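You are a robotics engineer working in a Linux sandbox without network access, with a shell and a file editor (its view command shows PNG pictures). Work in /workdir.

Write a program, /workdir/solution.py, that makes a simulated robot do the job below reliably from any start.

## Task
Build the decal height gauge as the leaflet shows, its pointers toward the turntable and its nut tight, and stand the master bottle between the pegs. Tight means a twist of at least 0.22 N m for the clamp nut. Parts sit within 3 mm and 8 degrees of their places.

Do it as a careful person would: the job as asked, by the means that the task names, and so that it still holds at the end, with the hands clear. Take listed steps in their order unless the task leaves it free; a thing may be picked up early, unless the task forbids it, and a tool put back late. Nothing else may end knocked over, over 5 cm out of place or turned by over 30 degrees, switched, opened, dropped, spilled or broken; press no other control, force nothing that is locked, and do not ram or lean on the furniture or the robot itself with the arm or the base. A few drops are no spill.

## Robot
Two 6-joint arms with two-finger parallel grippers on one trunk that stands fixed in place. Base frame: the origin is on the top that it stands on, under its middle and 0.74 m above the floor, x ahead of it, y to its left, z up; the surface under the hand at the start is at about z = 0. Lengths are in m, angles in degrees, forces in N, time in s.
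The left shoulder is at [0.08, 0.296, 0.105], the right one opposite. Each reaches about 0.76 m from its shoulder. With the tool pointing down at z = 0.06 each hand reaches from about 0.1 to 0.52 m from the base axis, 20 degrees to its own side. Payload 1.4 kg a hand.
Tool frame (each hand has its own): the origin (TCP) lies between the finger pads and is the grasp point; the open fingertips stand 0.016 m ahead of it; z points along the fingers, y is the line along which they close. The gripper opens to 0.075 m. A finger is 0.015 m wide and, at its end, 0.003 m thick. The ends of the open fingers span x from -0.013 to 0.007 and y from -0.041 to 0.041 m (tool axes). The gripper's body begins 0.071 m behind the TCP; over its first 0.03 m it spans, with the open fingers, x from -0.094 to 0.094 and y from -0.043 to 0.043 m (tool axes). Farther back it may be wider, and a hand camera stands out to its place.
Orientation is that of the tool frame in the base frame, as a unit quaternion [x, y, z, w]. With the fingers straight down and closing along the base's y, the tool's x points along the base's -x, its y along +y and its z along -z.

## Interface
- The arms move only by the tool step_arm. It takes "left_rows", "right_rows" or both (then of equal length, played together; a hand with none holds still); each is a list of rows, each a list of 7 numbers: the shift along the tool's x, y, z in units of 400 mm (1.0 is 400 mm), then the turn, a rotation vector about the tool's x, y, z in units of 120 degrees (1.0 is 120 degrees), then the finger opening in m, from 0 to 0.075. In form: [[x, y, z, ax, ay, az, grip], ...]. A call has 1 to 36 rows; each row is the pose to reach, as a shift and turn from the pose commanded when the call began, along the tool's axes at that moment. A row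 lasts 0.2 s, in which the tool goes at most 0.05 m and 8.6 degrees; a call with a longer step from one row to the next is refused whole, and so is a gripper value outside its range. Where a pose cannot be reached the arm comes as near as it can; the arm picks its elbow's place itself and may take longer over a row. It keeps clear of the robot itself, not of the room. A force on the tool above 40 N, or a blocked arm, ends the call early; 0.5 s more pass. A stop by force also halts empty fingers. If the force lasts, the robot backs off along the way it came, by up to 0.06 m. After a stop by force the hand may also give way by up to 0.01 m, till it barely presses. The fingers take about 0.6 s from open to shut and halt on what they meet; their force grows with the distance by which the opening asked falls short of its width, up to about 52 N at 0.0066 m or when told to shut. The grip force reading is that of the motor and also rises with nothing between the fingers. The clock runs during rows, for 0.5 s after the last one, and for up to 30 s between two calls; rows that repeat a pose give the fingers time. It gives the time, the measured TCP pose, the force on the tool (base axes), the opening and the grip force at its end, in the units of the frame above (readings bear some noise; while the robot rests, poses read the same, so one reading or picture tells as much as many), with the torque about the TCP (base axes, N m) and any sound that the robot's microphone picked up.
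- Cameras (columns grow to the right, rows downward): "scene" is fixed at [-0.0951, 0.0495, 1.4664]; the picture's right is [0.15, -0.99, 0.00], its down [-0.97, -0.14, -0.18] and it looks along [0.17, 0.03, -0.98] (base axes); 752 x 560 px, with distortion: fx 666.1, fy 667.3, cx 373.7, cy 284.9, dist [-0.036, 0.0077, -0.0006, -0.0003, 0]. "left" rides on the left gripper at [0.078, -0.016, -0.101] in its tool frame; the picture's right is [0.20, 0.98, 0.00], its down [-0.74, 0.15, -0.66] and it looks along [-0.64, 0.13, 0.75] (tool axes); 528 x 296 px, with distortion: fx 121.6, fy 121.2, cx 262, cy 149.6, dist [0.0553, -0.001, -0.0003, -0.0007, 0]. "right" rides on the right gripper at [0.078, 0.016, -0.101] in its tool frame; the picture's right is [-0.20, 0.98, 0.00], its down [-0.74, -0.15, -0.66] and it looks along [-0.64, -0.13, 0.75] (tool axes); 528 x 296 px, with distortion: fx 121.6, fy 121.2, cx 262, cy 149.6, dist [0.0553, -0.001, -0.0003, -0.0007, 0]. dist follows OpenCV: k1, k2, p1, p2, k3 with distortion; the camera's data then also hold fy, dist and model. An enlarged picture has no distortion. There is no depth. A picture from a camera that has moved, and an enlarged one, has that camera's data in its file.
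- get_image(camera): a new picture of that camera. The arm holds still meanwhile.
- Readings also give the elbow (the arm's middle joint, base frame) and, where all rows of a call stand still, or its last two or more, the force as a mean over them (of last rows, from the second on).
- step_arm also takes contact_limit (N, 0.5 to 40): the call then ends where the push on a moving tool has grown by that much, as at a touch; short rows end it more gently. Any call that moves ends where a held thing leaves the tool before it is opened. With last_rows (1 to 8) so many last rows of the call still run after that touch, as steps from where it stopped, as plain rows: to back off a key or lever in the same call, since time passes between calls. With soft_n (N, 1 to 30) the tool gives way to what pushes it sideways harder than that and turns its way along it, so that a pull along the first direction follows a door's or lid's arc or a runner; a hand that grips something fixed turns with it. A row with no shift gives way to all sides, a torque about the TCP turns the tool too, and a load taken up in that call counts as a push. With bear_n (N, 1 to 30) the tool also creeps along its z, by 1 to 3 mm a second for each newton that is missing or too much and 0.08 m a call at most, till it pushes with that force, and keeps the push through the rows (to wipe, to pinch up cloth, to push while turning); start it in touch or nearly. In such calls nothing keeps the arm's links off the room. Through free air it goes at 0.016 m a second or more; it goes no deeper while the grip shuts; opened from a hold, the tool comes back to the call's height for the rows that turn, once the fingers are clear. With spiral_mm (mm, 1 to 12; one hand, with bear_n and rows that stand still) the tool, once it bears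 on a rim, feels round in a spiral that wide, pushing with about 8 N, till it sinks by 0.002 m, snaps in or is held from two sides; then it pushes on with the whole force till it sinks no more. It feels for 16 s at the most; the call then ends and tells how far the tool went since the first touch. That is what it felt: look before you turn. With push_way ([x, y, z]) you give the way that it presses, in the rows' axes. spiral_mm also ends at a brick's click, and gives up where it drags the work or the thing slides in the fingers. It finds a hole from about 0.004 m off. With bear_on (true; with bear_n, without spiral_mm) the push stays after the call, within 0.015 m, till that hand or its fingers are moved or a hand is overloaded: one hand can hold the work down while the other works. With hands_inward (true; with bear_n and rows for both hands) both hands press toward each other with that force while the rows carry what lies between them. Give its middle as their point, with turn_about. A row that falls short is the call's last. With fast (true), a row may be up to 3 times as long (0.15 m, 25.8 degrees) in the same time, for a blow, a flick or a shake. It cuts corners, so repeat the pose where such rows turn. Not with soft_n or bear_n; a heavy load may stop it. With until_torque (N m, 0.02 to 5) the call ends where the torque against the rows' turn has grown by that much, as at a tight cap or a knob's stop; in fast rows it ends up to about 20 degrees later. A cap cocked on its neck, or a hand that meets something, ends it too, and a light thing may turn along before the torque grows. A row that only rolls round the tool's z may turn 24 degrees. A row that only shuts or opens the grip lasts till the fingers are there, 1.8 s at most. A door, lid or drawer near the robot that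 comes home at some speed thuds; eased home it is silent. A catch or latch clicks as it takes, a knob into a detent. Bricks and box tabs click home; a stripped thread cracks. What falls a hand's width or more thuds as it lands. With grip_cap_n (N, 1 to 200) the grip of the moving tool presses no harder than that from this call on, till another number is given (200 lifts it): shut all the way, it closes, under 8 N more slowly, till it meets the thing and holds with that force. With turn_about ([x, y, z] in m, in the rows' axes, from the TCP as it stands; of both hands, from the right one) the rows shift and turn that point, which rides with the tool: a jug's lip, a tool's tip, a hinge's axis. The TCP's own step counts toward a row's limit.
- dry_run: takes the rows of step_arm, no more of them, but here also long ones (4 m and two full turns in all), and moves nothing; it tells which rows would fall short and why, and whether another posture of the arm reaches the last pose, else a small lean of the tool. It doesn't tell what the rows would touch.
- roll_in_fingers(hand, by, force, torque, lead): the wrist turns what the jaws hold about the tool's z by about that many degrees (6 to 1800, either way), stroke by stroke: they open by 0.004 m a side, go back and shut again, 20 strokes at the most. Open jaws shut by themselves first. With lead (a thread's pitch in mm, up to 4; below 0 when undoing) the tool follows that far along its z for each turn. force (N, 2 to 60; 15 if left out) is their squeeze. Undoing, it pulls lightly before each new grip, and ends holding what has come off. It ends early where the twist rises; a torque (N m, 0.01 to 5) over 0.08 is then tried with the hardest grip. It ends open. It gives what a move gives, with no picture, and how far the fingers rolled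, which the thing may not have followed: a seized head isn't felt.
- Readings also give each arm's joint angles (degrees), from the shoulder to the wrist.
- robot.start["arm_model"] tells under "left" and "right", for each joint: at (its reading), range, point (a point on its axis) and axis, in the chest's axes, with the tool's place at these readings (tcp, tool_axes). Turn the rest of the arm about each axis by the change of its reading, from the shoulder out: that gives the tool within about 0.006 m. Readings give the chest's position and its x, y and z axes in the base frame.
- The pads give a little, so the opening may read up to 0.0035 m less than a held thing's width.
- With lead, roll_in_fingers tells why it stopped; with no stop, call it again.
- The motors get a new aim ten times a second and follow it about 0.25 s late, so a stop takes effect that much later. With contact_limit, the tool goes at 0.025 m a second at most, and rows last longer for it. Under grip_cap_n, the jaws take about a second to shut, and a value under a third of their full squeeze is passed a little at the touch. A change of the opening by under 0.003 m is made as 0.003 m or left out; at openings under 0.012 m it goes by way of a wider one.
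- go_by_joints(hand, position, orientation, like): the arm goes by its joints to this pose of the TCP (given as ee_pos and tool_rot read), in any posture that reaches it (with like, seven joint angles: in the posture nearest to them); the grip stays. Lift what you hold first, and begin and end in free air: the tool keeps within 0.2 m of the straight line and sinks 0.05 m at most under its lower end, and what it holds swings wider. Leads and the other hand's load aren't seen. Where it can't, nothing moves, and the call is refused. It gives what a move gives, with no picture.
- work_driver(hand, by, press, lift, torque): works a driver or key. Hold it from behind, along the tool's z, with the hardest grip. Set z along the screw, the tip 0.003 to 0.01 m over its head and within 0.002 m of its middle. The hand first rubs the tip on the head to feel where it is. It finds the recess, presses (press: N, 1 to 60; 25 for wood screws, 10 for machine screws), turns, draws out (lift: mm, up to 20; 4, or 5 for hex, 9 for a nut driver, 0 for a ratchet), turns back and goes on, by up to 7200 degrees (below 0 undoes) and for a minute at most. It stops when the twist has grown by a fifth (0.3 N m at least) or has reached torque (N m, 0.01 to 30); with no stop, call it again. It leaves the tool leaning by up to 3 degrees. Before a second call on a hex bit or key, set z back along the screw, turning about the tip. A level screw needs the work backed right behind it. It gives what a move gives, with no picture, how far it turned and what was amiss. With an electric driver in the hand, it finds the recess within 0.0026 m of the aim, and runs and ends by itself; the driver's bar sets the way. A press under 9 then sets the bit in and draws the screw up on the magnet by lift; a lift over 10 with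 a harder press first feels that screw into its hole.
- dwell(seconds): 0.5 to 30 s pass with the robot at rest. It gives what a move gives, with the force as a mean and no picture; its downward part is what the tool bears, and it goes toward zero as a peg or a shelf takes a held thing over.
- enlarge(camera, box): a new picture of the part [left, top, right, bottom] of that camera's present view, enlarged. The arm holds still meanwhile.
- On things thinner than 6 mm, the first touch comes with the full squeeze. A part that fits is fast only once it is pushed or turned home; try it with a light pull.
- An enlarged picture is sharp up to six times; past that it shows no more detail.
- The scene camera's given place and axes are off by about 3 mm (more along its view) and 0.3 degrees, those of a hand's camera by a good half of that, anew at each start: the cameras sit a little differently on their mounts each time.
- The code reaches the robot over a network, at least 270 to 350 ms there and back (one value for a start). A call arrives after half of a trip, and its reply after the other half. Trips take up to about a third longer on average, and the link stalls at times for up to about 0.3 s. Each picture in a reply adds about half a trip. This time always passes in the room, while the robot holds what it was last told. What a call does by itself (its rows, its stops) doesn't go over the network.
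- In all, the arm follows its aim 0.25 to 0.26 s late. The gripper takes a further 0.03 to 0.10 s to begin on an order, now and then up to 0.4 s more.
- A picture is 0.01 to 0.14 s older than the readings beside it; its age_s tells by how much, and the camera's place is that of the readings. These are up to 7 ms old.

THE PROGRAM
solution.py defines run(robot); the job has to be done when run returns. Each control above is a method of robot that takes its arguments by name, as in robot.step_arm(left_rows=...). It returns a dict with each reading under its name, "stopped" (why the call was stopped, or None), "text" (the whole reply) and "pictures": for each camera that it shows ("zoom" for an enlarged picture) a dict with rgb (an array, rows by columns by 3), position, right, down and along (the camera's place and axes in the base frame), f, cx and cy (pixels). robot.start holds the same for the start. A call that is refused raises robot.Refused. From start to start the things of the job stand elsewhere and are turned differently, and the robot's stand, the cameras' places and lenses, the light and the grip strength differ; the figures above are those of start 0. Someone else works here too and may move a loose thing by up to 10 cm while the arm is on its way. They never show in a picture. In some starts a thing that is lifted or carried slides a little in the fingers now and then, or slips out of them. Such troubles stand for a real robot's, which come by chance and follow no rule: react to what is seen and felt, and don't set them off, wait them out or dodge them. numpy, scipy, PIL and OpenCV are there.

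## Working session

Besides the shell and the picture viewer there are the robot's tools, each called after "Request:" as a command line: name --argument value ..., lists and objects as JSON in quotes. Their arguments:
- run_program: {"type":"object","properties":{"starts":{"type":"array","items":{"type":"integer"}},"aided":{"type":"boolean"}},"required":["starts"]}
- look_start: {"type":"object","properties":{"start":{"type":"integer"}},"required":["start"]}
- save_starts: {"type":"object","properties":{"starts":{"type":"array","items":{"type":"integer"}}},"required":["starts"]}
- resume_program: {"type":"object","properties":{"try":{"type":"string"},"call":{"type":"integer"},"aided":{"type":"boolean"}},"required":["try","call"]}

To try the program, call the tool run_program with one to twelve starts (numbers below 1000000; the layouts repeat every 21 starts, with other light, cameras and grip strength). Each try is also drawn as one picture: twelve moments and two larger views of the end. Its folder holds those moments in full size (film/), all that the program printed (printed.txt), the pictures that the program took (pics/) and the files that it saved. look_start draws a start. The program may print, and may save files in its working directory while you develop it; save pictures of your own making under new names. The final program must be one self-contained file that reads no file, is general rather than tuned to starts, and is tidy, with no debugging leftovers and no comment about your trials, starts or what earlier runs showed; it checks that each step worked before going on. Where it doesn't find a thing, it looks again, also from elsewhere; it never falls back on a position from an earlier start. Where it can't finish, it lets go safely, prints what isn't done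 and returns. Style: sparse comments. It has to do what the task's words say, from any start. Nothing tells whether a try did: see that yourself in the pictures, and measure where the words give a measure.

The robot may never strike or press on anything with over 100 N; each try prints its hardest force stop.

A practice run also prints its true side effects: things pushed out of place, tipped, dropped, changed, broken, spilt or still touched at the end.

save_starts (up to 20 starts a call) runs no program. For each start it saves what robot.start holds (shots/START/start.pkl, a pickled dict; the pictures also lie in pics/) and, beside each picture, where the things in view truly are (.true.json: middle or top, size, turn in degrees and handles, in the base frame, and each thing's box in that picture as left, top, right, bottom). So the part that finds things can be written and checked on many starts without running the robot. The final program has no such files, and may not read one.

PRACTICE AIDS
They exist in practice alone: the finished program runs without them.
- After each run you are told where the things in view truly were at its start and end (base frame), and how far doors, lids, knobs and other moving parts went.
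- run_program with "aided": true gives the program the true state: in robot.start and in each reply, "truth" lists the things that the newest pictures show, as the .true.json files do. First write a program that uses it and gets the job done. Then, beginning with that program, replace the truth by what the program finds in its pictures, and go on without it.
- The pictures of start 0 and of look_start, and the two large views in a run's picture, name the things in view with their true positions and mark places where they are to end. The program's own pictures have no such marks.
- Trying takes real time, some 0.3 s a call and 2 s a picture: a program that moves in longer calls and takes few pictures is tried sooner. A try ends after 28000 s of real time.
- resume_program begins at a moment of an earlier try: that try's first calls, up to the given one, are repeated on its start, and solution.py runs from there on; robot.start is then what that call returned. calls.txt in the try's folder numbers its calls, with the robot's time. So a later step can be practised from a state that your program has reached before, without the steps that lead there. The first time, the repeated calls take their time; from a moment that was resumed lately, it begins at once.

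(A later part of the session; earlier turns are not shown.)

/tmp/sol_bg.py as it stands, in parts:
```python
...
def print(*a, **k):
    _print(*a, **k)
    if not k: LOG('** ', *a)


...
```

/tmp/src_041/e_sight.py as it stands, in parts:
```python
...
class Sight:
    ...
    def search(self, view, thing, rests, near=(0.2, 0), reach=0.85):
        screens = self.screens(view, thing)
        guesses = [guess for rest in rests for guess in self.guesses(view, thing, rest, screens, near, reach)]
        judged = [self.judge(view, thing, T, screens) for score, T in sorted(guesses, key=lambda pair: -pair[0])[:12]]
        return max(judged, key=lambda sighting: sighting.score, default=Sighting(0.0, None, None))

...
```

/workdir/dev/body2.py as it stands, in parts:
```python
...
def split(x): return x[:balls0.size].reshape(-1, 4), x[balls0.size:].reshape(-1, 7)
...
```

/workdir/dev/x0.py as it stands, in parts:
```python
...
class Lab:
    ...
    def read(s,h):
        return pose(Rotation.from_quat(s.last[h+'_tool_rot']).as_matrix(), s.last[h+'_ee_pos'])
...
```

View /workdir/runs/042_start2026/film.png

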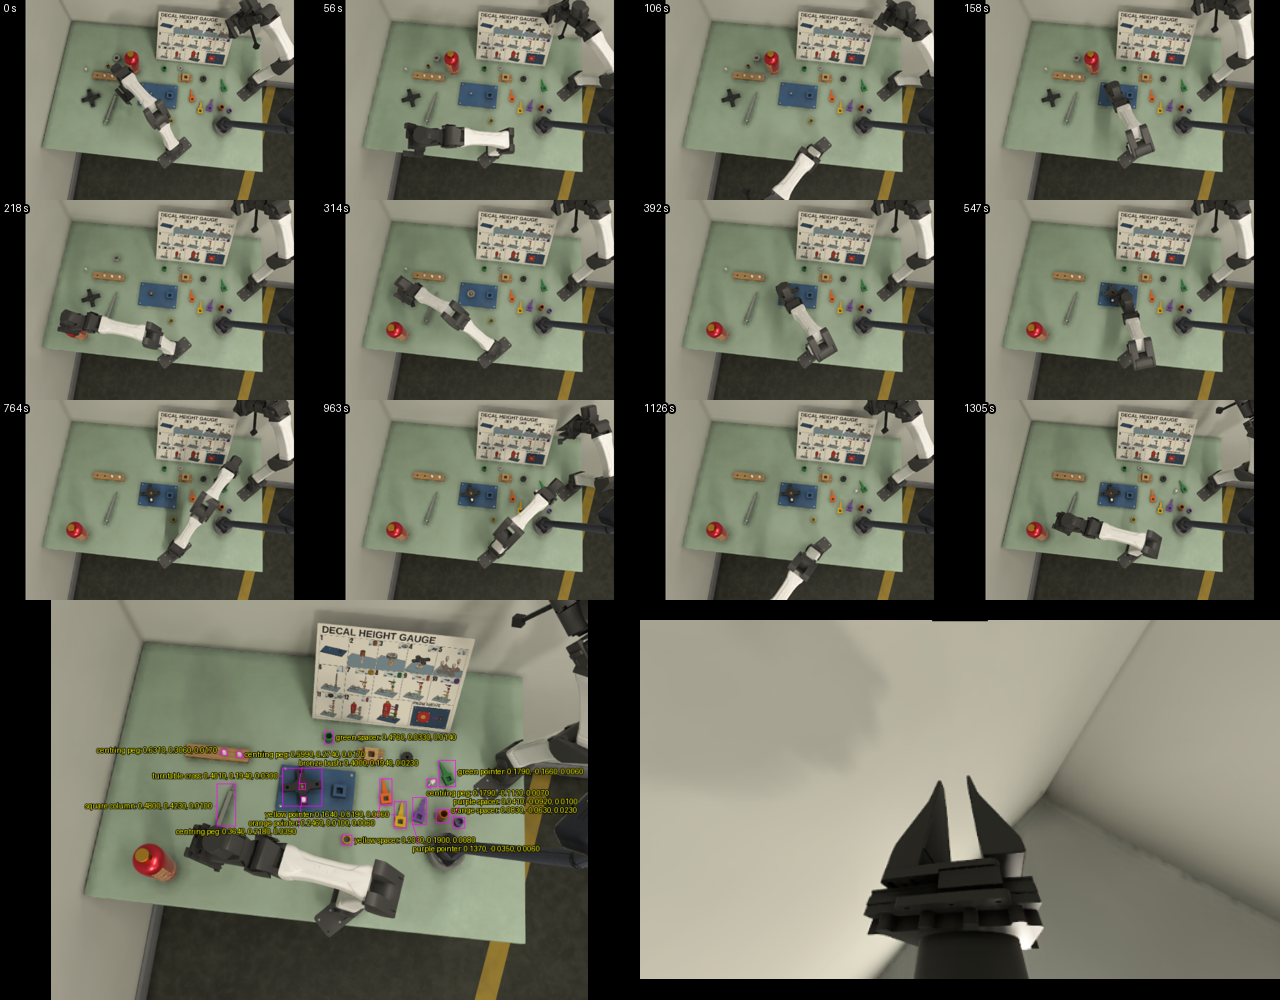

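```bash
cd /workdir; python - <<'E'
import glob,re
for f in sorted(glob.glob('runs/0[34]*/log.txt')+glob.glob('runs/02[5-9]*/log.txt')):
    L=open(f).read().split('\n')
    for i,l in enumerate(L):
        m=re.search(r'pick (.*) (left|right) grip (\d) tilt (\d+) slant ([1-9]\d*) cost ([\d.]+)',l)
        if m:
            g=''; sc=''
            for j in range(i+1,min(i+30,len(L))):
                if 'pick ' in L[j] or '**' in L[j]: g+=L[j][12:60]; break
                if 'held gap' in L[j]:
                    g=L[j].split('off')[0][12:]
                    for k in range(j,j+6):
                        mm=re.search(m.group(1)+r' (\d\.\d\d/\d\.\d( e=\[.*?\]\S*)?)',L[k])
                        if mm: sc=mm.group(1); break
                    break
            print(f[5:-8],m.groups(),g,sc)
E
```

```text
027_start10 ('peg 2', 'left', '0', '61', '33', '7.1')   held gap 16.4  0.22/1.0 e=[-7.7  1.   4.6]t30
027_start3 ('peg 4', 'left', '0', '57', '33', '7.5')  
027_start3 ('peg 4', 'left', '0', '57', '33', '8.3')  
027_start5 ('yellow pointer', 'right', '0', '47', '14', '13.2')   held gap 28.8  0.78/0.9 e=[ 0.  -4.1  1.4]y0.1t1
027_start6 ('cross', 'left', '1', '47', '28', '11.3') **  the fingers did not close on the cross 
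027_start6 ('cross', 'left', '1', '47', '28', '13.2')   held gap 21.3  0.68/0.8 e=[2.2 4.5 1.4]y-1.4t1
033_start1039 ('peg 3', 'left', '0', '61', '33', '7.2')   held gap 12.2  0.37/1.0 e=[2.8 0.6 2. ]t8
033_start1039 ('peg 4', 'left', '0', '61', '33', '7.1')  pick peg 4 left grip 0 tilt 45 slant 0 cost 1.0 
038_start2000 ('yellow pointer', 'right', '0', '47', '14', '12.1')   held gap 28.7  0.80/0.9 e=[1.6 2.1 0.3]y-0.1t2
038_start2005 ('peg 1', 'left', '0', '61', '33', '7.1')   held gap 16.4  0.39/1.0 e=[-3.3 -3.8  3.2]t29
042_start2026 ('peg 2', 'left', '0', '61', '33', '7.1')   held gap 16.4  0.36/1.0 e=[-6.1  1.7  2.6]t29
042_start2026 ('peg 2', 'left', '0', '32', '28', '10.2')   held gap 16.3  0.39/1.0 e=[-8.3 13.5  8.2]t91;
```

```bash
cd /workdir; awk '/== column/,/== yellow spacer/' runs/042_start2022/log.txt | cut -c1-210 | head -90
```

```text
 301  621.3 == column
 302  621.3     see scene z2.8 plate 0.91/0.1  0.1s
 303  621.3     see scene z2.8 plate 0.81/0.4  0.1s
 303  621.3   planned in 0.4s
 304  628.4   travel left [ 12.9 -15.5  -9.6  33.4  -2.7   0.7] 0.0s
 304  628.4  pick column right grip 1 tilt 47 slant 0 cost 1.8 short 0 
 306  633.7   travel right [ 20.4 -33.7  21.   57.3  22.9 -12.6] 0.0s
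 307  633.7     see right z1.4 plate 0.70/0.9; column 0.77/0.4 e=[-1.3 -1.9  0.1]y-0.6t0 fing [0.87, 0.82] 0.3s
 308  633.7     see right z2.3 plate 0.72/0.9; column 0.66/0.4 e=[-1.4 -2.   0.1]y-0.7t0 fing [0.87, 0.89] 0.3s
 309  641.7    glide err [-0.6 -0.4  0.6] 0.3 pay 0.0 droop [ 0.   0.2  0.1  0.1 -0.1  0.1] F [-0.5, 0.1, -0.3]
 310  641.7     see right z3.2 plate 0.67/0.6 fing [0.83, 0.79] 0.1s
 311  645.8    glide err [-0.1  0.2  0.8] 0.4 pay 0.0 droop [ 0.   0.2  0.1  0.1 -0.1  0.1] F [-0.3, 0.0, -0.1]
 312  647.2   held gap 11.8 off [0.5 0.  0.7] [0.  0.2 0. ]
 313  653.5    glide err [-3.5 -1.8 -4.7] 1.4 pay 1.9 droop [ 0.   0.1  0.2  0.2 -0.   0.1] F [0.6, -0.1, -1.2]
 314  656.8   travel right [ 60.3  17.2 -25.   50.4  -8.3  18.6] 0.0s
 315  656.8     see right z1.3 plate 0.90/0.2; column 0.67/0.8 e=[-8.6 -7.3 12.9]y0.3t2  0.3s
 316  656.8     see right z2.1 plate 0.89/0.2; column 0.81/0.7 e=[-8.6 -7.8  7.3]y-1.2t2  0.3s
 317  664.0    glide err [-2.7 -2.9 -4.8] 1.4 pay 2.7 droop [0.  0.1 0.1 0.3 0.  0.1] F [-1.0, -0.5, -3.2]
 318  664.0     see right z1.3 plate 0.86/0.3; column 0.70/0.7 e=[-4.1 -4.5  6.9]y-1.7t2  0.3s
 319  664.0     see right z2.1 plate 0.86/0.3; column 0.78/0.6 e=[-3.2 -3.8  5.8]y-1.8t2  0.4s
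 320  669.8    glide err [-3.3 -0.4  1.3] 0.4 pay 3.0 droop [ 0.1 -0.   0.   0.4  0.   0.1] F [-1.3, -1.8, -3.2]
 321  669.8     see right z1.3 plate 0.87/0.3; column 0.73/0.8 e=[-3.6 -2.3  6.7]y-1.7t2  0.2s
 322  669.8     see right z2.0 plate 0.88/0.3; column 0.82/0.7 e=[-3.3 -2.2  6.2]y-1.8t2  0.3s
 323  675.4    glide err [2.2 3.1 2.9] 1.0 pay 2.4 droop [ 0.1  0.1  0.   0.3 -0.   0.1] F [-0.5, -0.7, -5.0]
 324  675.4     see right z1.3 plate 0.89/0.2; column 0.73/0.8 e=[-3.2 -1.6  6.2]y-2.1t3  0.2s
 325  675.4     see right z1.8 plate 0.88/0.2; column 0.74/0.7 e=[-3.3 -1.6  6.1]y-2.2t3  0.3s
 326  680.9    glide err [-0.6  2.3  1.9] 0.8 pay 1.8 droop [0.2 0.1 0.2 0.2 0.  0.1] F [-0.2, -1.5, -3.8]
 327  680.9     see right z1.3 plate 0.88/0.3; column 0.71/0.8 e=[-4.  -1.9  7. ]y-1.6t2  0.2s
 328  680.9     see right z1.9 plate 0.88/0.3; column 0.78/0.7 e=[-3.8 -1.9  6.7]y-1.7t2  0.3s
 329  686.4    glide err [0.5 2.4 1.8] 0.5 pay 1.6 droop [0.2 0.2 0.1 0.2 0.  0.1] F [0.5, -1.3, -2.2]
 330  686.4     see right z1.3 plate 0.89/0.3; column 0.71/0.8 e=[-3.6 -2.2  6.9]y-1.9t2  0.2s
 331  686.4     see right z1.9 plate 0.88/0.3; column 0.79/0.7 e=[-3.6 -2.1  6.6]y-1.9t2  0.3s
 332  691.9    glide err [-0.3  1.7  1.9] 0.6 pay 1.3 droop [0.2 0.2 0.1 0.1 0.1 0.2] F [0.2, -0.7, -2.4]
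 337  713.9   sink to 13.0: from [ 2.   2.8 25. ] [ 0.5 -0.4  0.1] got [ 8.4  0.  24.6] [ 0.3 -1.8 -0.2] False F [1.1, 0.6, 0.2]
 339  717.4     see right z1.3 plate 0.90/0.2; column 0.69/0.8 e=[-2.5 -0.5  7.2]y-2.1t3  0.3s
 340  717.4     see right z1.7 plate 0.91/0.2; column 0.72/0.7 e=[-2.2 -0.3  6.9]y-2.2t3  0.3s
 341  723.1    glide err [ 2.7 -0.6  1.9] 0.7 pay 0.9 droop [0.1 0.2 0.2 0.1 0.  0.1] F [-0.3, -0.2, -1.9]
 342  723.1     see right z1.3 plate 0.89/0.2; column 0.71/0.7 e=[-3.9 -2.3  6.9]y-2.2t2  0.3s
 343  723.1     see right z1.9 plate 0.89/0.2; column 0.79/0.7 e=[-3.9 -2.2  6.6]y-2.3t2  0.3s
 344  728.8    glide err [2.5 0.  1.7] 0.4 pay 0.7 droop [0.1 0.2 0.1 0.1 0.  0.1] F [-0.9, -0.3, -2.5]
 345  728.8     see right z1.3 plate 0.90/0.2; column 0.69/0.7 e=[-4.1 -3.3  5.8]y-3.1t2  0.3s
 346  728.8     see right z1.9 plate 0.89/0.2; column 0.78/0.7 e=[-4.  -3.3  5.6]y-3.1t2  0.3s
 347  734.3    glide err [1.7 0.4 1.8] 0.4 pay 0.6 droop [ 0.1  0.2  0.1  0.1 -0.   0. ] F [0.9, 1.7, -0.1]
 348  734.3     see right z1.3 plate 0.89/0.3; column 0.71/0.7 e=[-4.5 -3.3  5.8]y-2.9t2  0.2s
 349  734.3     see right z1.9 plate 0.90/0.2; column 0.78/0.7 e=[-4.3 -3.3  5.6]y-3.0t2  0.3s
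 350  740.0    glide err [1.1 0.5 1.9] 0.5 pay 0.4 droop [ 0.1  0.2  0.1  0.  -0.1 -0. ] F [-0.5, 0.3, -0.9]
 351  740.0     see right z1.3 plate 0.91/0.3; column 0.71/0.7 e=[-5.  -3.3  5.7]y-3.0t2  0.3s
 352  740.0     see right z1.9 plate 0.89/0.3; column 0.77/0.7 e=[-4.7 -3.3  5.6]y-3.1t2  0.3s
 353  745.6    glide err [ 2.2 -0.5  1.6] 0.4 pay 0.2 droop [ 0.   0.2  0.1  0.  -0.1 -0.1] F [-0.5, -2.1, -1.7]
 354  745.6     see right z1.3 plate 0.90/0.3; column 0.72/0.7 e=[-3.7 -3.7  5.7]y-3.0t1  0.2s
 355  745.6     see right z1.9 plate 0.90/0.3; column 0.78/0.7 e=[-3.8 -3.6  5.5]y-3.0t1  0.3s
 356  751.2    glide err [ 0.7 -0.8  1.6] 0.6 pay -0.2 droop [ 0.   0.1  0.3 -0.1 -0.2 -0.1] F [-0.4, 0.3, -1.2]
 361  773.3   sink to 13.0: from [ 1.4 -1.1 24.6] [-0.  -0.6 -0.2] got [ 3.5  0.6 23.8] [ 0.3 -1.3  0. ] False F [-0.9, -2.1, 1.7]
 363  776.8     see right z1.3 plate 0.89/0.3; column 0.74/0.7 e=[-4.3 -2.   6.8]y-2.9t2  0.3s
 364  776.8     see right z1.9 plate 0.90/0.3; column 0.80/0.7 e=[-4.  -1.9  6.5]y-2.9t2  0.3s
 365  782.4    glide err [ 0.2 -0.2  1.5] 0.4 pay -0.4 droop [ 0.   0.1  0.4 -0.1 -0.2 -0.1] F [-0.7, -1.2, -1.3]
 366  782.4     see right z1.3 plate 0.88/0.3; column 0.73/0.7 e=[-4.7 -3.2  5.8]y-2.9t1  0.3s
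 367  782.4     see right z1.9 plate 0.88/0.3; column 0.80/0.7 e=[-4.5 -3.   5.5]y-2.9t1  0.3s
 368  787.9    glide err [0.1 0.4 1.8] 0.3 pay -0.5 droop [ 0.   0.1  0.3 -0.1 -0.2 -0.1] F [-0.5, 0.0, 0.9]
 369  787.9     see right z1.3 plate 0.88/0.3; column 0.72/0.7 e=[-4.9 -3.2  5.7]y-2.9t1  0.3s
 370  787.9     see right z1.9 plate 0.87/0.3; column 0.81/0.7 e=[-4.7 -3.2  5.6]y-3.0t1  0.3s
 375  811.4   sink to 13.0: from [ 1.1  0.  24.7] [ 0.  -0.3 -0.1] got [ 3.3  1.2 23.7] [ 0.4 -1.2 -0. ] False F [0.0, -1.1, 2.4]
 376  814.8 **  the column does not go home
 378  823.1   travel right [ 36.6 -22.8  18.4  49.9  21.6  -9.9] 0.0s
 379  823.1     see right z1.3 plate 0.67/0.7; column 0.66/0.8 e=[-7.8 -8.3  6.1]y-2.4t3  0.2s
 380  829.9    glide err [-2.3 -1.7  0.8] 1.0 pay 0.3 droop [-0.   0.   0.1  0.1 -0.1  0. ] F [-0.4, -0.2, 2.0]
 381  829.9     see right z1.3 plate 0.65/0.7; column 0.63/0.7 e=[-4.5 -5.   5.3]y-3.4t0  0.3s
 382  834.7    glide err [-3.2 -0.7  1.3] 0.7 pay 0.8 droop [ 0.  -0.1 -0.1  0.3  0.   0. ] F [-0.8, -1.3, 0.1]
 383  834.7     see right z1.3 plate 0.63/0.7; column 0.62/0.8 e=[-4.3 -4.1  5.3]y-2.8t0  0.3s
 384  839.6    glide err [-0.5  1.5  1.7] 0.5 pay 0.7 droop [ 0.  -0.1 -0.2  0.4  0.1  0. ] F [-1.0, -1.3, -2.1]
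 385  839.6     see right z1.3 plate 0.67/0.7; column 0.62/0.7 e=[-3.8 -4.1  5.5]y-2.8t1  0.3s
 386  843.5   sink to -1.0: from [1.2 1.6 5.5] [ 0.2 -0.2  0.2] got [2.1 0.7 5. ] [ 0.1 -0.7 -0.1] True F [-0.6, -0.2, 2.3]
 388  845.0     see right z1.5 plate 0.66/0.7; column 0.68/0.8 e=[-3.1 -3.9  0. ]y-3.0t0 fing [0.88, 0.79] 0.4s
 390  848.9     see scene z2.8 plate 0.86/0.5  0.1s
 391  848.9     see scene z2.8 plate 0.83/0.8  0.1s
 391  848.9   planned in 0.4s
 392  854.9   travel right [ -1.5 -19.2  14.3  66.4   2.    7.1] 0.0s
 392  854.9  pick column left grip 1 tilt 35 slant 0 cost 1.5 short 0 
 393  859.7   travel left [-63.1  22.3 -34.7  74.7  16.  -28.2] 0.0s
 394  859.7     see left z1.7 plate 0.87/0.2; column 0.59/0.8 e=[-3.1 -3.6  0.1]y-2.4t0 fing [0.82, 0.85] 0.3s
 395  859.7     see left z2.8 column 0.62/0.6 e=[-3.1 -3.5  0.1]y-1.8t0  0.2s
 396  865.2    glide err [-0.4  0.   0.1] 0.3 pay 0.0 droop [ 0.1  0.1  0.2 -0.1 -0.1 -0. ] F [-1.8, 2.3, -2.7]
 397  871.7    glide err [ 0.3  0.  -0.9] 0.2 pay 0.0 droop [ 0.1  0.2  0.1 -0.  -0.1  0. ] F [-0.1, 0.2, -0.2]
 398  871.7     see left z3.2  fing [0.86, 0.85] 0.1s
 399  875.7    glide err [-1.2  0.4 -0.6] 0.3 pay 0.0 droop [ 0.1  0.2  0.1 -0.  -0.1  0. ] F [1.1, 0.0, 0.2]
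 400  877.2   held gap 11.8 off [-1.3 -0.   0.2] [ 0.  -0.2 -0. ]
 401  883.4    glide err [-1.5  2.2 -7.2] 1.6 pay 2.0 droop [ 0.1  0.2  0.3 -0.  -0.1  0. ] F [-1.3, -1.2, -1.7]
 402  886.3   travel left [-30.   -4.9  -5.3  70.   -9.7  12. ] 0.0s
 403  886.3     see left z1.6 plate 0.91/0.4; column 0.71/0.8 e=[-3.8 -2.3  0.4]y-1.4t1  0.4s
 404  886.3     see left z3.0 plate 0.89/0.4; column 0.65/0.5 e=[-4.  -2.3  0.3]y-1.4t1  0.1s
```

```bash
cd /workdir/runs/042_start2022; python - <<'E'
import cv2,numpy as np
ims=[cv2.resize(cv2.imread(f'ov/{n:04d}.jpg'),None,fx=1.5,fy=1.5,interpolation=cv2.INTER_CUBIC) for n in (308,315,316,319,322,349)]
cv2.imwrite('/tmp/m.png',np.vstack([np.hstack(ims[i:i+2]) for i in (0,2,4)]))
E
awk '/== column/,/== yellow spacer/' log.txt | cut -c1-210 | sed -n '90,130p'; grep '!!' log.txt | cut -c1-200
```

```text
 404  886.3     see left z3.0 plate 0.89/0.4; column 0.65/0.5 e=[-4.  -2.3  0.3]y-1.4t1  0.1s
 405  893.5    glide err [-0.8  1.8 -0.4] 0.6 pay 2.3 droop [ 0.1  0.2  0.2  0.1 -0.1  0. ] F [-0.2, -0.7, -2.2]
 406  893.5     see left z1.3 plate 0.86/0.5; column 0.80/0.8 e=[-3.4 -2.3  0.3]y-0.7t0  0.4s
 407  893.5     see left z3.1 plate 0.82/0.3; column 0.73/0.5 e=[-3.5 -2.3  0.2]y-0.6t0  0.1s
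 408  899.0    glide err [-1.4  0.3  0.3] 0.1 pay 2.5 droop [ 0.1  0.1  0.2  0.1 -0.1 -0. ] F [0.3, 0.2, -3.7]
 409  899.0     see left z1.3 plate 0.90/0.4; column 0.78/0.8 e=[-3.4 -3.3  0.4]y-0.9t0  0.4s
 410  899.0     see left z3.0 plate 0.83/0.3; column 0.74/0.5 e=[-3.3 -3.3  0.3]y-0.8t0  0.1s
 411  903.8   sink to 13.0: from [ 0.   1.3 23.5] [-0.  -0.   0.2] got [-1.1  0.2 15.4] [-0.   0.1 -0.3] True F [0.4, 0.3, -3.2]
 412  907.4   sink to -1.0: from [-1.1  0.2 15.4] [-0.   0.1 -0.3] got [-0.7 -0.2  1.1] [-0.2 -0.  -0.1] True F [-0.3, -0.4, -2.5]
 414  908.9     see left z2.3 plate 0.84/0.3; column 0.76/0.6 e=[-2.7 -3.3  0.4]y0.7t0 fing [0.88] 0.4s
 416  913.1     see left z2.2 plate 0.85/0.3; column 0.77/0.7 e=[-2.7 -3.3  0.5]y0.8t0 fing [0.94, 0.99] 0.4s
 416  913.1 == yellow spacer
 111  184.9   !! step_arm stopped in row 25 (left hand): the force on the tool passed its limit at 40 N (the readings are from after the stop); the commanded pose is now the measured one []
 438  975.4   !! step_arm None ['heard: thud']
 744 1829.4   !! step_arm stopped in row 12 (left hand): the torque grew by the amount asked; the commanded pose is now the measured one []
```

View /tmp/m.png

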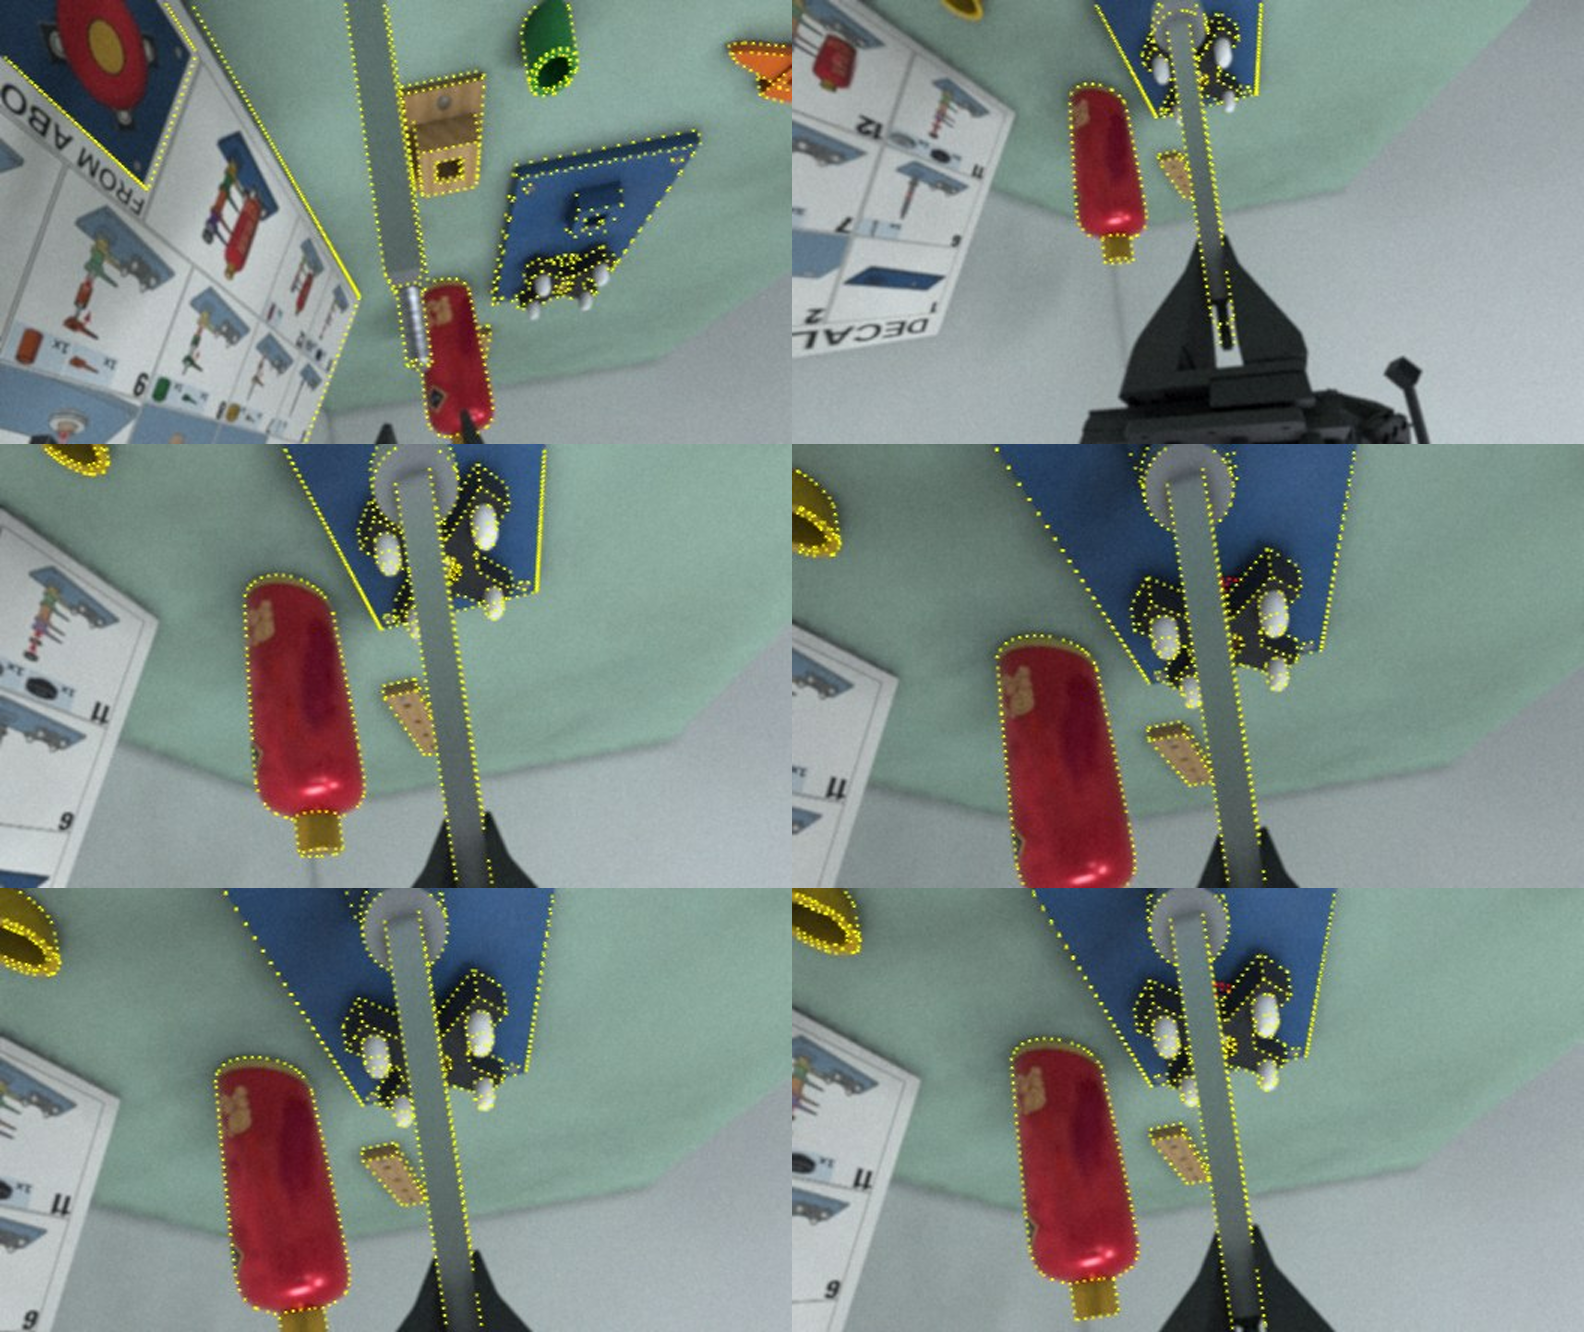

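```bash
cd /workdir/runs; grep -B14 -A14 "at 40 N" 042_start2022/log.txt | cut -c1-200; echo; awk '/== column/,/== yellow spacer/' 042_start2027/log.txt | cut -c1-170 | head -48
```

```text
  99  154.6 == bearing
 100  154.6     see scene z2.5   0.0s
 101  154.6     see scene z2.8 plate 0.91/0.1  0.1s
 102  154.6     see scene z2.8 plate 0.79/0.4  0.1s
 102  154.6   planned in 0.2s
 102  154.6  pull bearing left cost 13.3 [-95.9 -28.2   0. ]
 103  164.7   travel left [ 15.9  73.4 -57.9  20.9 -14.3  98.4] 0.4s
 104  164.7     see left z1.8 bearing 0.69/1.0 e=[-1.4  1.3 -0. ]t0 fing [0.72, 0.57] 0.1s
 105  164.7     see left z3.9 bearing 0.71/1.0 e=[-1.3  1.3 -0. ]t0 fing [0.71, 0.67] 0.0s
 106  170.0    glide err [ 0.5 -1.2 -1.9] 0.4 pay 0.0 droop [ 0.   0.5 -0.2  0.3 -0.1  0. ] F [0.1, -1.8, -0.1]
 107  170.0     see left z4.3 bearing 0.71/0.9 e=[-1.5  1.2  0. ]t0 fing [0.7, 0.72] 0.0s
 108  174.6    glide err [-1.2  0.2 -5. ] 0.5 pay 0.0 droop [ 0.1  0.5 -0.1  0.2 -0.1  0. ] F [2.4, 1.5, -0.9]
 109  174.6     see left z4.3 bearing 0.72/0.9 e=[-1.5  1.1  0. ]t0 fing [0.81, 0.69] 0.0s
 110  179.1    glide err [-0.6 -0.   3.8] 0.4 pay 0.0 droop [ 0.1  0.5 -0.1  0.2 -0.1  0. ] F [5.1, 1.5, 0.8]
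 111  184.9   !! step_arm stopped in row 25 (left hand): the force on the tool passed its limit at 40 N (the readings are from after the stop); the commanded pose is now the measured one []
 111  184.9    glide err [1.5 2.  0.3] 0.7 pay 0.0 droop [ 0.1  0.5 -0.1  0.2 -0.1  0. ] F [0.2, -0.5, -0.2]
 113  186.9     see scene z3.4   0.0s
 113  186.9     found bearing [730.6 495.7  -0. ] up 1.0 score 0.76
 114  186.9     see scene z2.6   0.0s
 115  186.9     see scene z2.8 plate 0.91/0.1  0.1s
 116  186.9     see scene z2.8 plate 0.79/1.0  0.1s
 116  186.9   planned in 0.2s
 116  186.9  pull bearing left cost 11.7 [-96. -28.   0.]
 119  200.4   travel left [ 16.6  59.8 -31.5   9.4   9.9 -97. ] 0.1s
 120  200.4     see left z1.9 bearing 0.76/0.9 e=[-1.7  0.7  0.1]t0 fing [0.75, 0.74] 0.1s
 121  200.4     see left z4.6 bearing 0.75/0.9 e=[-1.8  0.6  0.2]t0 fing [0.84, 0.85] 0.0s
 122  206.0    glide err [-1.3 -1.4 -2.8] 0.4 pay 0.0 droop [ 0.   0.5  0.1  0.2 -0.1  0.1] F [1.2, 0.5, -0.2]
 123  206.0     see left z4.4 bearing 0.70/0.8 e=[-1.8  0.7  0.2]t0 fing [0.73, 0.75] 0.0s
 124  210.6    glide err [-1.6 -2.4 -1.1] 0.3 pay 0.0 droop [ 0.   0.3  0.3  0.1 -0.1  0.1] F [-4.7, -0.6, 0.0]

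 336  614.9 == column
 337  614.9     see scene z2.0 plate 0.73/0.5  0.1s
 338  614.9     see scene z2.8 plate 0.75/0.4  0.1s
 338  614.9   planned in 0.0s
 339  621.0   travel right [ -6.9 -28.2  -1.   79.9   0.   -0.1] 0.0s
 339  621.0  pick column left grip 3 tilt 78 slant 0 cost 7.2 short 0 
 339  621.0 **  no free way for the left arm
 340  621.0     see scene z2.0 plate 0.75/0.4  0.1s
 341  621.0     see scene z2.8 plate 0.76/0.4  0.1s
 341  621.0   planned in 1.6s
 342  627.4   travel right [-21.3 -27.7  -7.9  30.7   0.3  -0.5] 0.0s
 342  627.4  pick column left grip 5 tilt 90 slant 0 cost 8.2 short 0 
 343  633.9   travel left [-72.3  55.8 -47.6  -9.6 -55.4  -1.8] 0.0s
 344  633.9     see left z1.5 column 0.65/0.1 e=[1.9 0.1 0.6]y-2.0t0 fing [0.76, 0.89] 0.1s
 345  633.9     see left z2.4 column 0.74/0.1 e=[1.9 0.1 0.6]y-2.0t0 fing [0.73, 0.9] 0.1s
 346  639.6    glide err [ 1.  -0.3 -1.2] 0.2 pay 0.0 droop [ 0.   0.3  0.1  0.1  0.  -0.1] F [-0.1, 0.4, -0.8]
 347  639.6     see left z3.2  fing [0.68, 0.85] 0.0s
 348  643.5    glide err [ 0.1 -0.4 -1.6] 0.2 pay 0.0 droop [ 0.   0.3  0.1  0.1  0.  -0.1] F [1.3, -6.1, 0.8]
 349  647.5    glide err [ 0.2  0.5 -1.3] 0.2 pay 0.0 droop [ 0.   0.2  0.2  0.1  0.  -0. ] F [0.8, -2.5, 0.1]
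 350  648.9   held gap 7.0 off [-1.2  0.   0.3] [-0.  -0.1 -0. ]
 351  653.9    glide err [  1.1  -0.8 -14. ] 2.3 pay 2.3 droop [ 0.   0.3 -0.   0.2  0.   0. ] F [2.1, -5.5, -1.6]
 352  659.0   travel left [-78.3  25.7  -2.6 -21.4  47.9  -1.6] 0.1s
 353  659.0     see left z1.3 column 0.71/0.1 e=[3.9 1.2 3.5]y-5.5t0  0.1s
 354  659.0     see left z1.3 column 0.69/0.1 e=[3.5 1.5 3.4]y-5.3t0  0.1s
 355  664.5    glide err [ 0.4  0.7 -0.8] 0.2 pay 2.4 droop [0.  0.3 0.  0.2 0.  0.1] F [-0.8, -0.1, -3.7]
 356  664.5     see left z1.3 column 0.74/0.1 e=[4.2 1.2 3. ]y-4.9t0  0.1s
 357  664.5     see left z1.3 column 0.74/0.1 e=[4.2 1.3 3. ]y-4.8t0  0.1s
 358  669.7    glide err [-0.6 -0.1  2.1] 0.3 pay 2.4 droop [ 0.   0.3 -0.   0.3  0.1  0.1] F [0.2, -0.5, -3.1]
 359  669.7     see left z1.3 column 0.74/0.1 e=[4.7 0.9 3. ]y-4.9t0  0.1s
 360  669.7     see left z1.3 column 0.74/0.1 e=[4.9 0.8 3. ]y-4.8t0  0.1s
 365  692.4   sink to 13.0: from [-1.1  0.4 25.1] [-0.1  0.2  0.3] got [-0.6 -1.9 19.3] [-0.6  0.6  0.4] False F [-0.8, 0.6, -2.6]
 367  695.8     see left z1.3 column 0.69/0.1 e=[ 6.1 -1.5  3.7]y-6.6t1  0.1s
 368  695.8     see left z1.3 column 0.71/0.1 e=[ 6.  -1.3  3.6]y-6.5t1  0.1s
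 369  701.0    glide err [-1.7 -0.6  1.1] 0.3 pay 2.3 droop [-0.   0.3 -0.   0.2  0.1  0.1] F [0.1, -0.3, -2.9]
 370  701.0     see left z1.3 column 0.71/0.1 e=[5.4 1.1 3. ]y-6.3t0  0.1s
 371  701.0     see left z1.3 column 0.72/0.1 e=[5.2 1.2 3. ]y-6.2t0  0.1s
 372  706.1    glide err [-0.7  0.2 -0.6] 0.3 pay 2.3 droop [-0.1  0.3  0.   0.2  0.   0.1] F [-0.2, -1.7, -2.4]
 373  706.1     see left z1.3 column 0.71/0.1 e=[5.3 1.7 3.3]y-6.2t0  0.1s
 374  706.1     see left z1.3 column 0.72/0.1 e=[5.1 1.7 3.3]y-6.2t0  0.1s
 375  711.2    glide err [-1.3 -0.6  1.6] 0.4 pay 2.3 droop [-0.1  0.2  0.   0.3  0.   0.1] F [0.1, -0.6, -1.6]
 376  711.2     see left z1.3 column 0.73/0.1 e=[4.6 0.2 3.5]y-6.2t0  0.1s
 377  711.2     see left z1.3 column 0.74/0.1 e=[4.5 0.2 3.6]y-6.2t0  0.1s
 378  716.4    glide err [-0.2  0.5  0. ] 0.1 pay 2.4 droop [-0.1  0.2  0.   0.3  0.1  0.1] F [-0.8, 0.2, -2.8]
 379  716.4     see left z1.3 column 0.71/0.1 e=[5.  1.4 3. ]y-5.9t0  0.1s
 380  716.4     see left z1.3 column 0.71/0.1 e=[4.9 1.4 3. ]y-5.9t0  0.1s
 385  739.1   sink to 13.0: from [ 0.6  0.3 23.1] [-0.  -0.   0.3] got [-1.9 -3.7 20.2] [-0.5  0.7  0.6] False F [0.3, -1.0, -2.8]
 387  742.5     see left z1.3 column 0.54/0.1 e=[ 7.8 -1.3  3.8]y-8.7t1  0.1s
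 388  742.5     see left z1.3 column 0.58/0.1 e=[ 7.7 -1.2  3.8]y-8.7t1  0.1s
```

```bash
cd /workdir/runs; awk '/== washer/,/== nut/' 042_start2025/log.txt | cut -c1-170 | head -70; echo;  awk '/== column/,/== yellow spacer/' 042_start2023/log.txt | cut -c1-200 | head -50
```

```text
 472 1075.0 == washer
 473 1075.0     see scene z2.5 plate 0.72/0.3  0.0s
 474 1075.0     see scene z2.6 plate 0.80/0.3  0.1s
 474 1075.0   planned in 0.2s
 475 1082.1   travel right [ 0.2 14.5 -6.3 32.3 -2.  -0.1] 0.0s
 475 1082.1  pick washer left grip 0 tilt 28 slant 0 cost 1.0 short 0 
 476 1090.2   travel left [-84.2 -37.   58.1  52.5 -26.1  61.1] 0.1s
 477 1090.2     see left z1.8 washer 0.72/1.0 e=[-2.8  1.5 -0.1]t0 fing [0.73, 0.74] 0.0s
 478 1090.2     see left z4.8 washer 0.84/1.0 e=[-2.8  1.5 -0.1]t0 fing [0.88, 0.91] 0.0s
 479 1095.9    glide err [-1.2 -8.3  4.5] 2.1 pay 0.0 droop [-0.   0.1  0.2 -0.1 -0.  -0.1] F [0.1, -1.6, 1.9]
 480 1095.9     see left z5.8 washer 0.87/1.0 e=[-2.8  1.5 -0. ]t0 fing [0.86, 0.94] 0.0s
 481 1100.0    glide err [-0.9 -9.3  7.7] 2.2 pay 0.0 droop [-0.   0.1  0.2 -0.1 -0.  -0.1] F [-0.3, 0.0, 3.7]
 482 1104.2    glide err [-1.1 -9.6  7.7] 2.1 pay 0.0 droop [-0.   0.1  0.2 -0.1 -0.  -0.1] F [-0.5, -0.9, 3.8]
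 483 1111.4    glide err [-1.2 -9.7  7.8] 2.5 pay 0.0 droop [ 0.  -0.  -0.1 -0.3 -0.2 -0.1] F [-1.3, 0.3, 5.4]
 484 1113.3   !! step_arm None ["left hand out of reach, approached as far as the arm can: row 5 (row 5: the arm would meet the robot's body; short by 0.004 m and 1.0 deg
 484 1113.3    glide err [-1.4 -9.5  7.7] 2.3 pay 0.0 droop [ 0.  -0.  -0.1 -0.3 -0.2 -0.1] F [0.2, -2.4, 6.0]
 484 1113.3 **  the hand met something beside the washer
 486 1115.4     see scene z2.5 plate 0.78/0.4  0.0s
 487 1115.4     see scene z2.6 plate 0.87/0.4  0.1s
 487 1115.4   planned in 0.2s
 487 1115.4  pick washer left grip 0 tilt 28 slant 0 cost 1.3 short 0 
 489 1126.1   travel left [-116.1  -29.    55.3   57.3   26.7  -87.6] 0.1s
 490 1126.1     see left z1.7 plate 0.84/0.5; washer 0.40/1.0 fing [0.79, 0.8] 0.3s
 491 1126.1     see left z4.8 washer 0.78/1.0 e=[-2.7  1.6  0.1]t0 fing [0.93, 0.93] 0.0s
 492 1132.0    glide err [-2.2 -5.5  1.4] 1.6 pay 0.0 droop [ 0.  -0.  -0.1 -0.3 -0.2 -0.1] F [-3.2, -1.1, 0.3]
 493 1132.0     see left z6.0 washer 0.84/1.0 e=[-2.7  2.6  0.2]t0 fing [0.92, 0.93] 0.0s
 494 1136.0    glide err [-2.9 -6.7  2.6] 1.6 pay 0.0 droop [ 0.  -0.  -0.1 -0.3 -0.2 -0.1] F [-1.7, -1.5, 2.0]
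 495 1140.1    glide err [-3.5 -6.6  2.1] 1.9 pay 0.0 droop [ 0.  -0.  -0.1 -0.3 -0.2 -0.1] F [-0.2, -2.1, 0.9]
 496 1147.4    glide err [-2.8 -6.8  1.5] 1.7 pay 0.0 droop [ 0.  -0.  -0.1 -0.3 -0.2 -0.1] F [-1.1, -0.8, -0.2]
 497 1154.6    glide err [-3.5 -6.8  1.6] 1.8 pay 0.0 droop [ 0.  -0.  -0.1 -0.3 -0.2 -0.1] F [-0.3, -1.8, 0.4]
 497 1154.6 **  the hand met something beside the washer
 499 1156.8     see scene z2.5 plate 0.76/0.4  0.0s
 500 1156.8     see scene z2.6 plate 0.87/0.4  0.1s
 500 1156.8   planned in 0.2s
 500 1156.8  pick washer left grip 0 tilt 28 slant 0 cost 2.4 short 0 
 501 1161.2   travel left [-115.4  -23.8   51.4   64.2   26.3 -102.9] 0.0s
 502 1161.2     see left z1.7 plate 0.81/0.6; washer 0.59/1.0 fing [0.75, 0.78] 0.2s
 503 1161.2     see left z4.8 washer 0.69/1.0 e=[-2.1  1.3  0.2]t0 fing [0.9, 0.93] 0.0s
 504 1166.6    glide err [ 1.8  2.2 -0.7] 0.8 pay 0.0 droop [ 0.   0.  -0.1 -0.2 -0.2 -0.1] F [-0.1, 1.6, 0.0]
 505 1171.1    glide err [ 1.3  1.9 -0.7] 0.6 pay 0.0 droop [ 0.   0.1 -0.1 -0.1 -0.1 -0.1] F [0.1, -1.1, 0.0]
 506 1171.1     see left z6.0 washer 0.84/1.0 e=[-1.   2.8 -0.1]t0 fing [0.86, 0.93] 0.0s
 507 1175.2    glide err [ 0.8  2.1 -1.1] 0.9 pay 0.0 droop [ 0.   0.1 -0.1 -0.1 -0.1 -0.1] F [0.6, 0.3, -0.3]
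 508 1179.2    glide err [ 0.8  1.4 -0.4] 0.5 pay 0.0 droop [ 0.   0.1 -0.  -0.1 -0.1  0. ] F [0.1, 0.8, -1.7]
 509 1180.7   held gap 28.6 off [ 0.2 -0.  -0.3] [ 0.   0.1 -0. ]
 510 1185.2    glide err [ 0.   1.1 -1.5] 0.5 pay 0.2 droop [-0.   0.2  0.  -0.  -0.1  0. ] F [-0.2, -0.5, -1.6]
 511 1191.1   travel left [-31.3 -11.4  -5.9  76.   -0.2  -1.8] 0.1s
 512 1191.1     see left z1.6 plate 0.92/0.1; column 0.61/0.2 e=[-2.9  2.9  0.2]y-0.4t0; washer 0.62/0.9 e=[-1.9  2.9 -0.3]t0  0.4s
 513 1196.5    glide err [-0.9  0.9 -0.5] 0.3 pay 0.3 droop [-0.   0.2  0.   0.  -0.1  0. ] F [-0.7, 1.0, -2.2]
 514 1196.5     see left z5.7 column 0.83/0.1 e=[-2.9  2.8  0.2]y-0.4t0; washer 0.84/0.9 e=[-1.9  2.5 -0.3]t0  0.1s
 515 1201.3    glide err [0.1 1.  0.1] 0.3 pay 0.3 droop [ 0.   0.1  0.1  0.  -0.1 -0. ] F [0.7, -0.7, -0.5]
 516 1201.3     see left z5.7 column 0.80/0.1 e=[-2.9  2.8  0.2]y-0.4t0; washer 0.82/0.9 e=[-2.5  2.6  0.4]t0  0.1s
 517 1205.4   sink to 18.0: from [-0.2  0.9 28.2] [ 0.1 -0.1  0.3] got [-0.3  0.2 17.6] [ 0.   0.3 -0.1] True F [0.9, 0.5, 0.1]
 518 1209.3   sink to -1.0: from [-0.3  0.2 17.6] [ 0.   0.3 -0.1] got [-0.7  0.1 -0.3] [-0.1 -0.2  0. ] True F [-1.4, 0.1, -1.0]
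 520 1210.7     see left z4.6 washer 0.88/0.9 e=[-2.7  2.2  0.4]t0 fing [0.87, 0.88] 0.1s
 522 1214.1     see left z4.9 washer 0.72/0.9 e=[-3.3  2.3  0.4]t0 fing [0.73, 0.91] 0.1s
 522 1214.1 == nut

 241  506.3 == column
 242  506.3     see scene z2.7 plate 0.81/0.6  0.1s
 243  506.3     see scene z2.7 plate 0.93/0.1  0.0s
 243  506.3   planned in 0.4s
 244  515.7   travel left [ 1.   6.9 -5.3 26.7 -2.2  3.2] 0.1s
 244  515.7  pick column right grip 0 tilt 35 slant 0 cost 1.1 short 0 
 245  521.1   travel right [  8.8   7.8 -15.4  66.1  13.6 -20.6] 0.1s
 246  521.1     see right z1.8 column 0.66/0.8 e=[-0.6  1.1 -0. ]y0.0t0 fing [0.93, 0.86] 0.3s
 247  521.1     see right z2.9 column 0.72/0.5 e=[-0.7  1.1  0. ]y0.1t0 fing [0.98, 0.83] 0.0s
 248  526.6    glide err [-0.3  0.3 -1.2] 0.2 pay 0.0 droop [-0.   0.2  0.2  0.1 -0.1 -0.1] F [-1.0, 0.1, -1.9]
 249  532.3    glide err [0.3 0.4 0.5] 0.2 pay 0.0 droop [-0.   0.3  0.1  0.1 -0.2 -0.1] F [-0.1, -0.4, 0.4]
 250  532.3     see right z3.2  fing [0.87, 0.88] 0.0s
 251  536.4    glide err [-1.2  1.1 -0.5] 0.4 pay 0.0 droop [-0.   0.3  0.1  0.1 -0.2 -0.1] F [-0.9, 0.3, -1.0]
 252  540.5    glide err [-1.1  0.4  0.4] 0.2 pay 0.0 droop [-0.   0.2  0.2  0.1 -0.1 -0.1] F [0.6, 0.2, 0.7]
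 253  542.0   held gap 11.6 off [-0.3  0.   0.7] [0.  0.2 0. ]
 254  545.4   !! step_arm stopped in row 10 (right hand): the held thing left the tool; the commanded pose is now the measured one []
 254  545.4    glide err [1.  1.4 9.2] 2.8 pay 1.1 droop [-0.   0.2  0.2  0.1 -0.1 -0.1] F [0.3, 1.2, 0.4]
 254  545.4 **  the column did not come up
 257  548.8     see scene z2.5 plate 0.66/0.6  0.1s
 258  548.8     see right z1.3   0.2s
 258  548.8     found column [ 445.6 -212.6    0. ] up 1.0 score 0.58
 259  548.8     see scene z2.7 plate 0.74/0.4  0.1s
 260  548.8     see scene z2.7 plate 0.84/0.2  0.0s
 260  548.8   planned in 0.4s
 260  548.8  pick column right grip 0 tilt 28 slant 0 cost 2.6 short 0 
 262  557.1   travel right [  9.5  18.9 -32.5  79.1  13.3 -26.3] 0.0s
 263  557.1     see right z1.9 column 0.71/0.9 e=[-0.7  1.   0. ]y0.5t0 fing [0.93, 0.84] 0.3s
 264  557.1     see right z3.0 column 0.72/0.5 e=[-0.8  0.9  0. ]y0.2t0 fing [0.96, 0.77] 0.0s
 265  562.7    glide err [ 0.4  0.  -1.4] 0.2 pay 0.0 droop [-0.   0.2  0.3  0.  -0.1 -0.1] F [-1.6, 0.1, -2.0]
 266  568.4    glide err [-0.3  1.2  0.4] 0.3 pay 0.0 droop [-0.   0.2  0.3  0.  -0.1 -0.1] F [1.2, 0.4, -0.4]
 267  568.4     see right z3.2  fing [0.84, 0.89] 0.0s
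 268  572.5    glide err [-0.4  0.1  0.4] 0.3 pay 0.0 droop [-0.   0.2  0.3  0.  -0.1 -0.1] F [-1.8, -0.9, -2.8]
 269  574.0   held gap 11.6 off [-0.   0.   0.6] [0.  0.3 0. ]
 270  579.7    glide err [-1.1 -0.7 -3.7] 1.0 pay 1.6 droop [-0.   0.3  0.2  0.1 -0.1 -0. ] F [-1.1, 0.0, -4.0]
 271  582.5   travel right [ 17.7 -15.2  -0.2  79.1  -8.   15.3] 0.0s
 272  582.5     see right z1.8 plate 0.87/0.4; column 0.75/0.9 e=[-1.5  0.6  0.1]y0.6t0  0.4s
 273  582.5     see right z3.5 plate 0.86/0.3; column 0.70/0.5 e=[-1.5  0.7  0.1]y0.5t0  0.1s
 274  589.5    glide err [-1.6  0.  -0.6] 0.4 pay 1.9 droop [-0.   0.2  0.2  0.2 -0.  -0. ] F [-0.4, -0.1, -4.3]
 275  589.5     see right z1.3 plate 0.86/0.4; column 0.75/0.9 e=[-1.  -0.1  0.6]y0.5t0  0.4s
 276  589.5     see right z3.5 plate 0.83/0.3; column 0.79/0.5 e=[-1.2 -0.1  0.4]y0.5t0  0.1s
 277  595.2    glide err [-1.1  1.2  0.4] 0.3 pay 1.9 droop [ 0.   0.2  0.3  0.2 -0.  -0. ] F [-0.7, -0.1, -2.6]
 278  595.2     see right z1.3 plate 0.87/0.4; column 0.76/0.9 e=[-0.6  0.6  0.5]y0.5t0  0.4s
 279  595.2     see right z3.4 plate 0.86/0.3; column 0.77/0.5 e=[-0.8  0.5  0.4]y0.5t0  0.1s
 280  601.0    glide err [-0.2  0.5 -0.4] 0.3 pay 2.0 droop [ 0.   0.2  0.2  0.2 -0.   0. ] F [0.1, 1.1, -2.3]
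 281  601.0     see right z1.3 plate 0.87/0.4; column 0.77/0.9 e=[-1.9 -0.3  0.7]y0.3t0  0.4s
 282  601.0     see right z3.4 plate 0.85/0.3; column 0.80/0.5 e=[-2.1 -0.3  0.6]y0.3t0  0.1s
 283  606.2   sink to 13.0: from [-1.   0.7 22.7] [-0.   0.2  0. ] got [-0.3 -0.1 13.1] [-0.1 -0.1  0.1] True F [-2.7, 0.3, -4.5]
 284  609.9   sink to -1.0: from [-0.3 -0.1 13.1] [-0.1 -0.1  0.1] got [-0.1 -0.1  0.9] [-0.1 -0.1  0.1] True F [-1.0, 0.2, -2.9]
 286  611.2     see right z2.7 plate 0.84/0.3; column 0.79/0.6 e=[-1.3  0.1  0.6]y0.3t0  0.4s
 288  615.1     see right z2.7 plate 0.84/0.3; column 0.76/0.9 e=[-1.3  0.2  0.7]y0.4t0  0.4s
```

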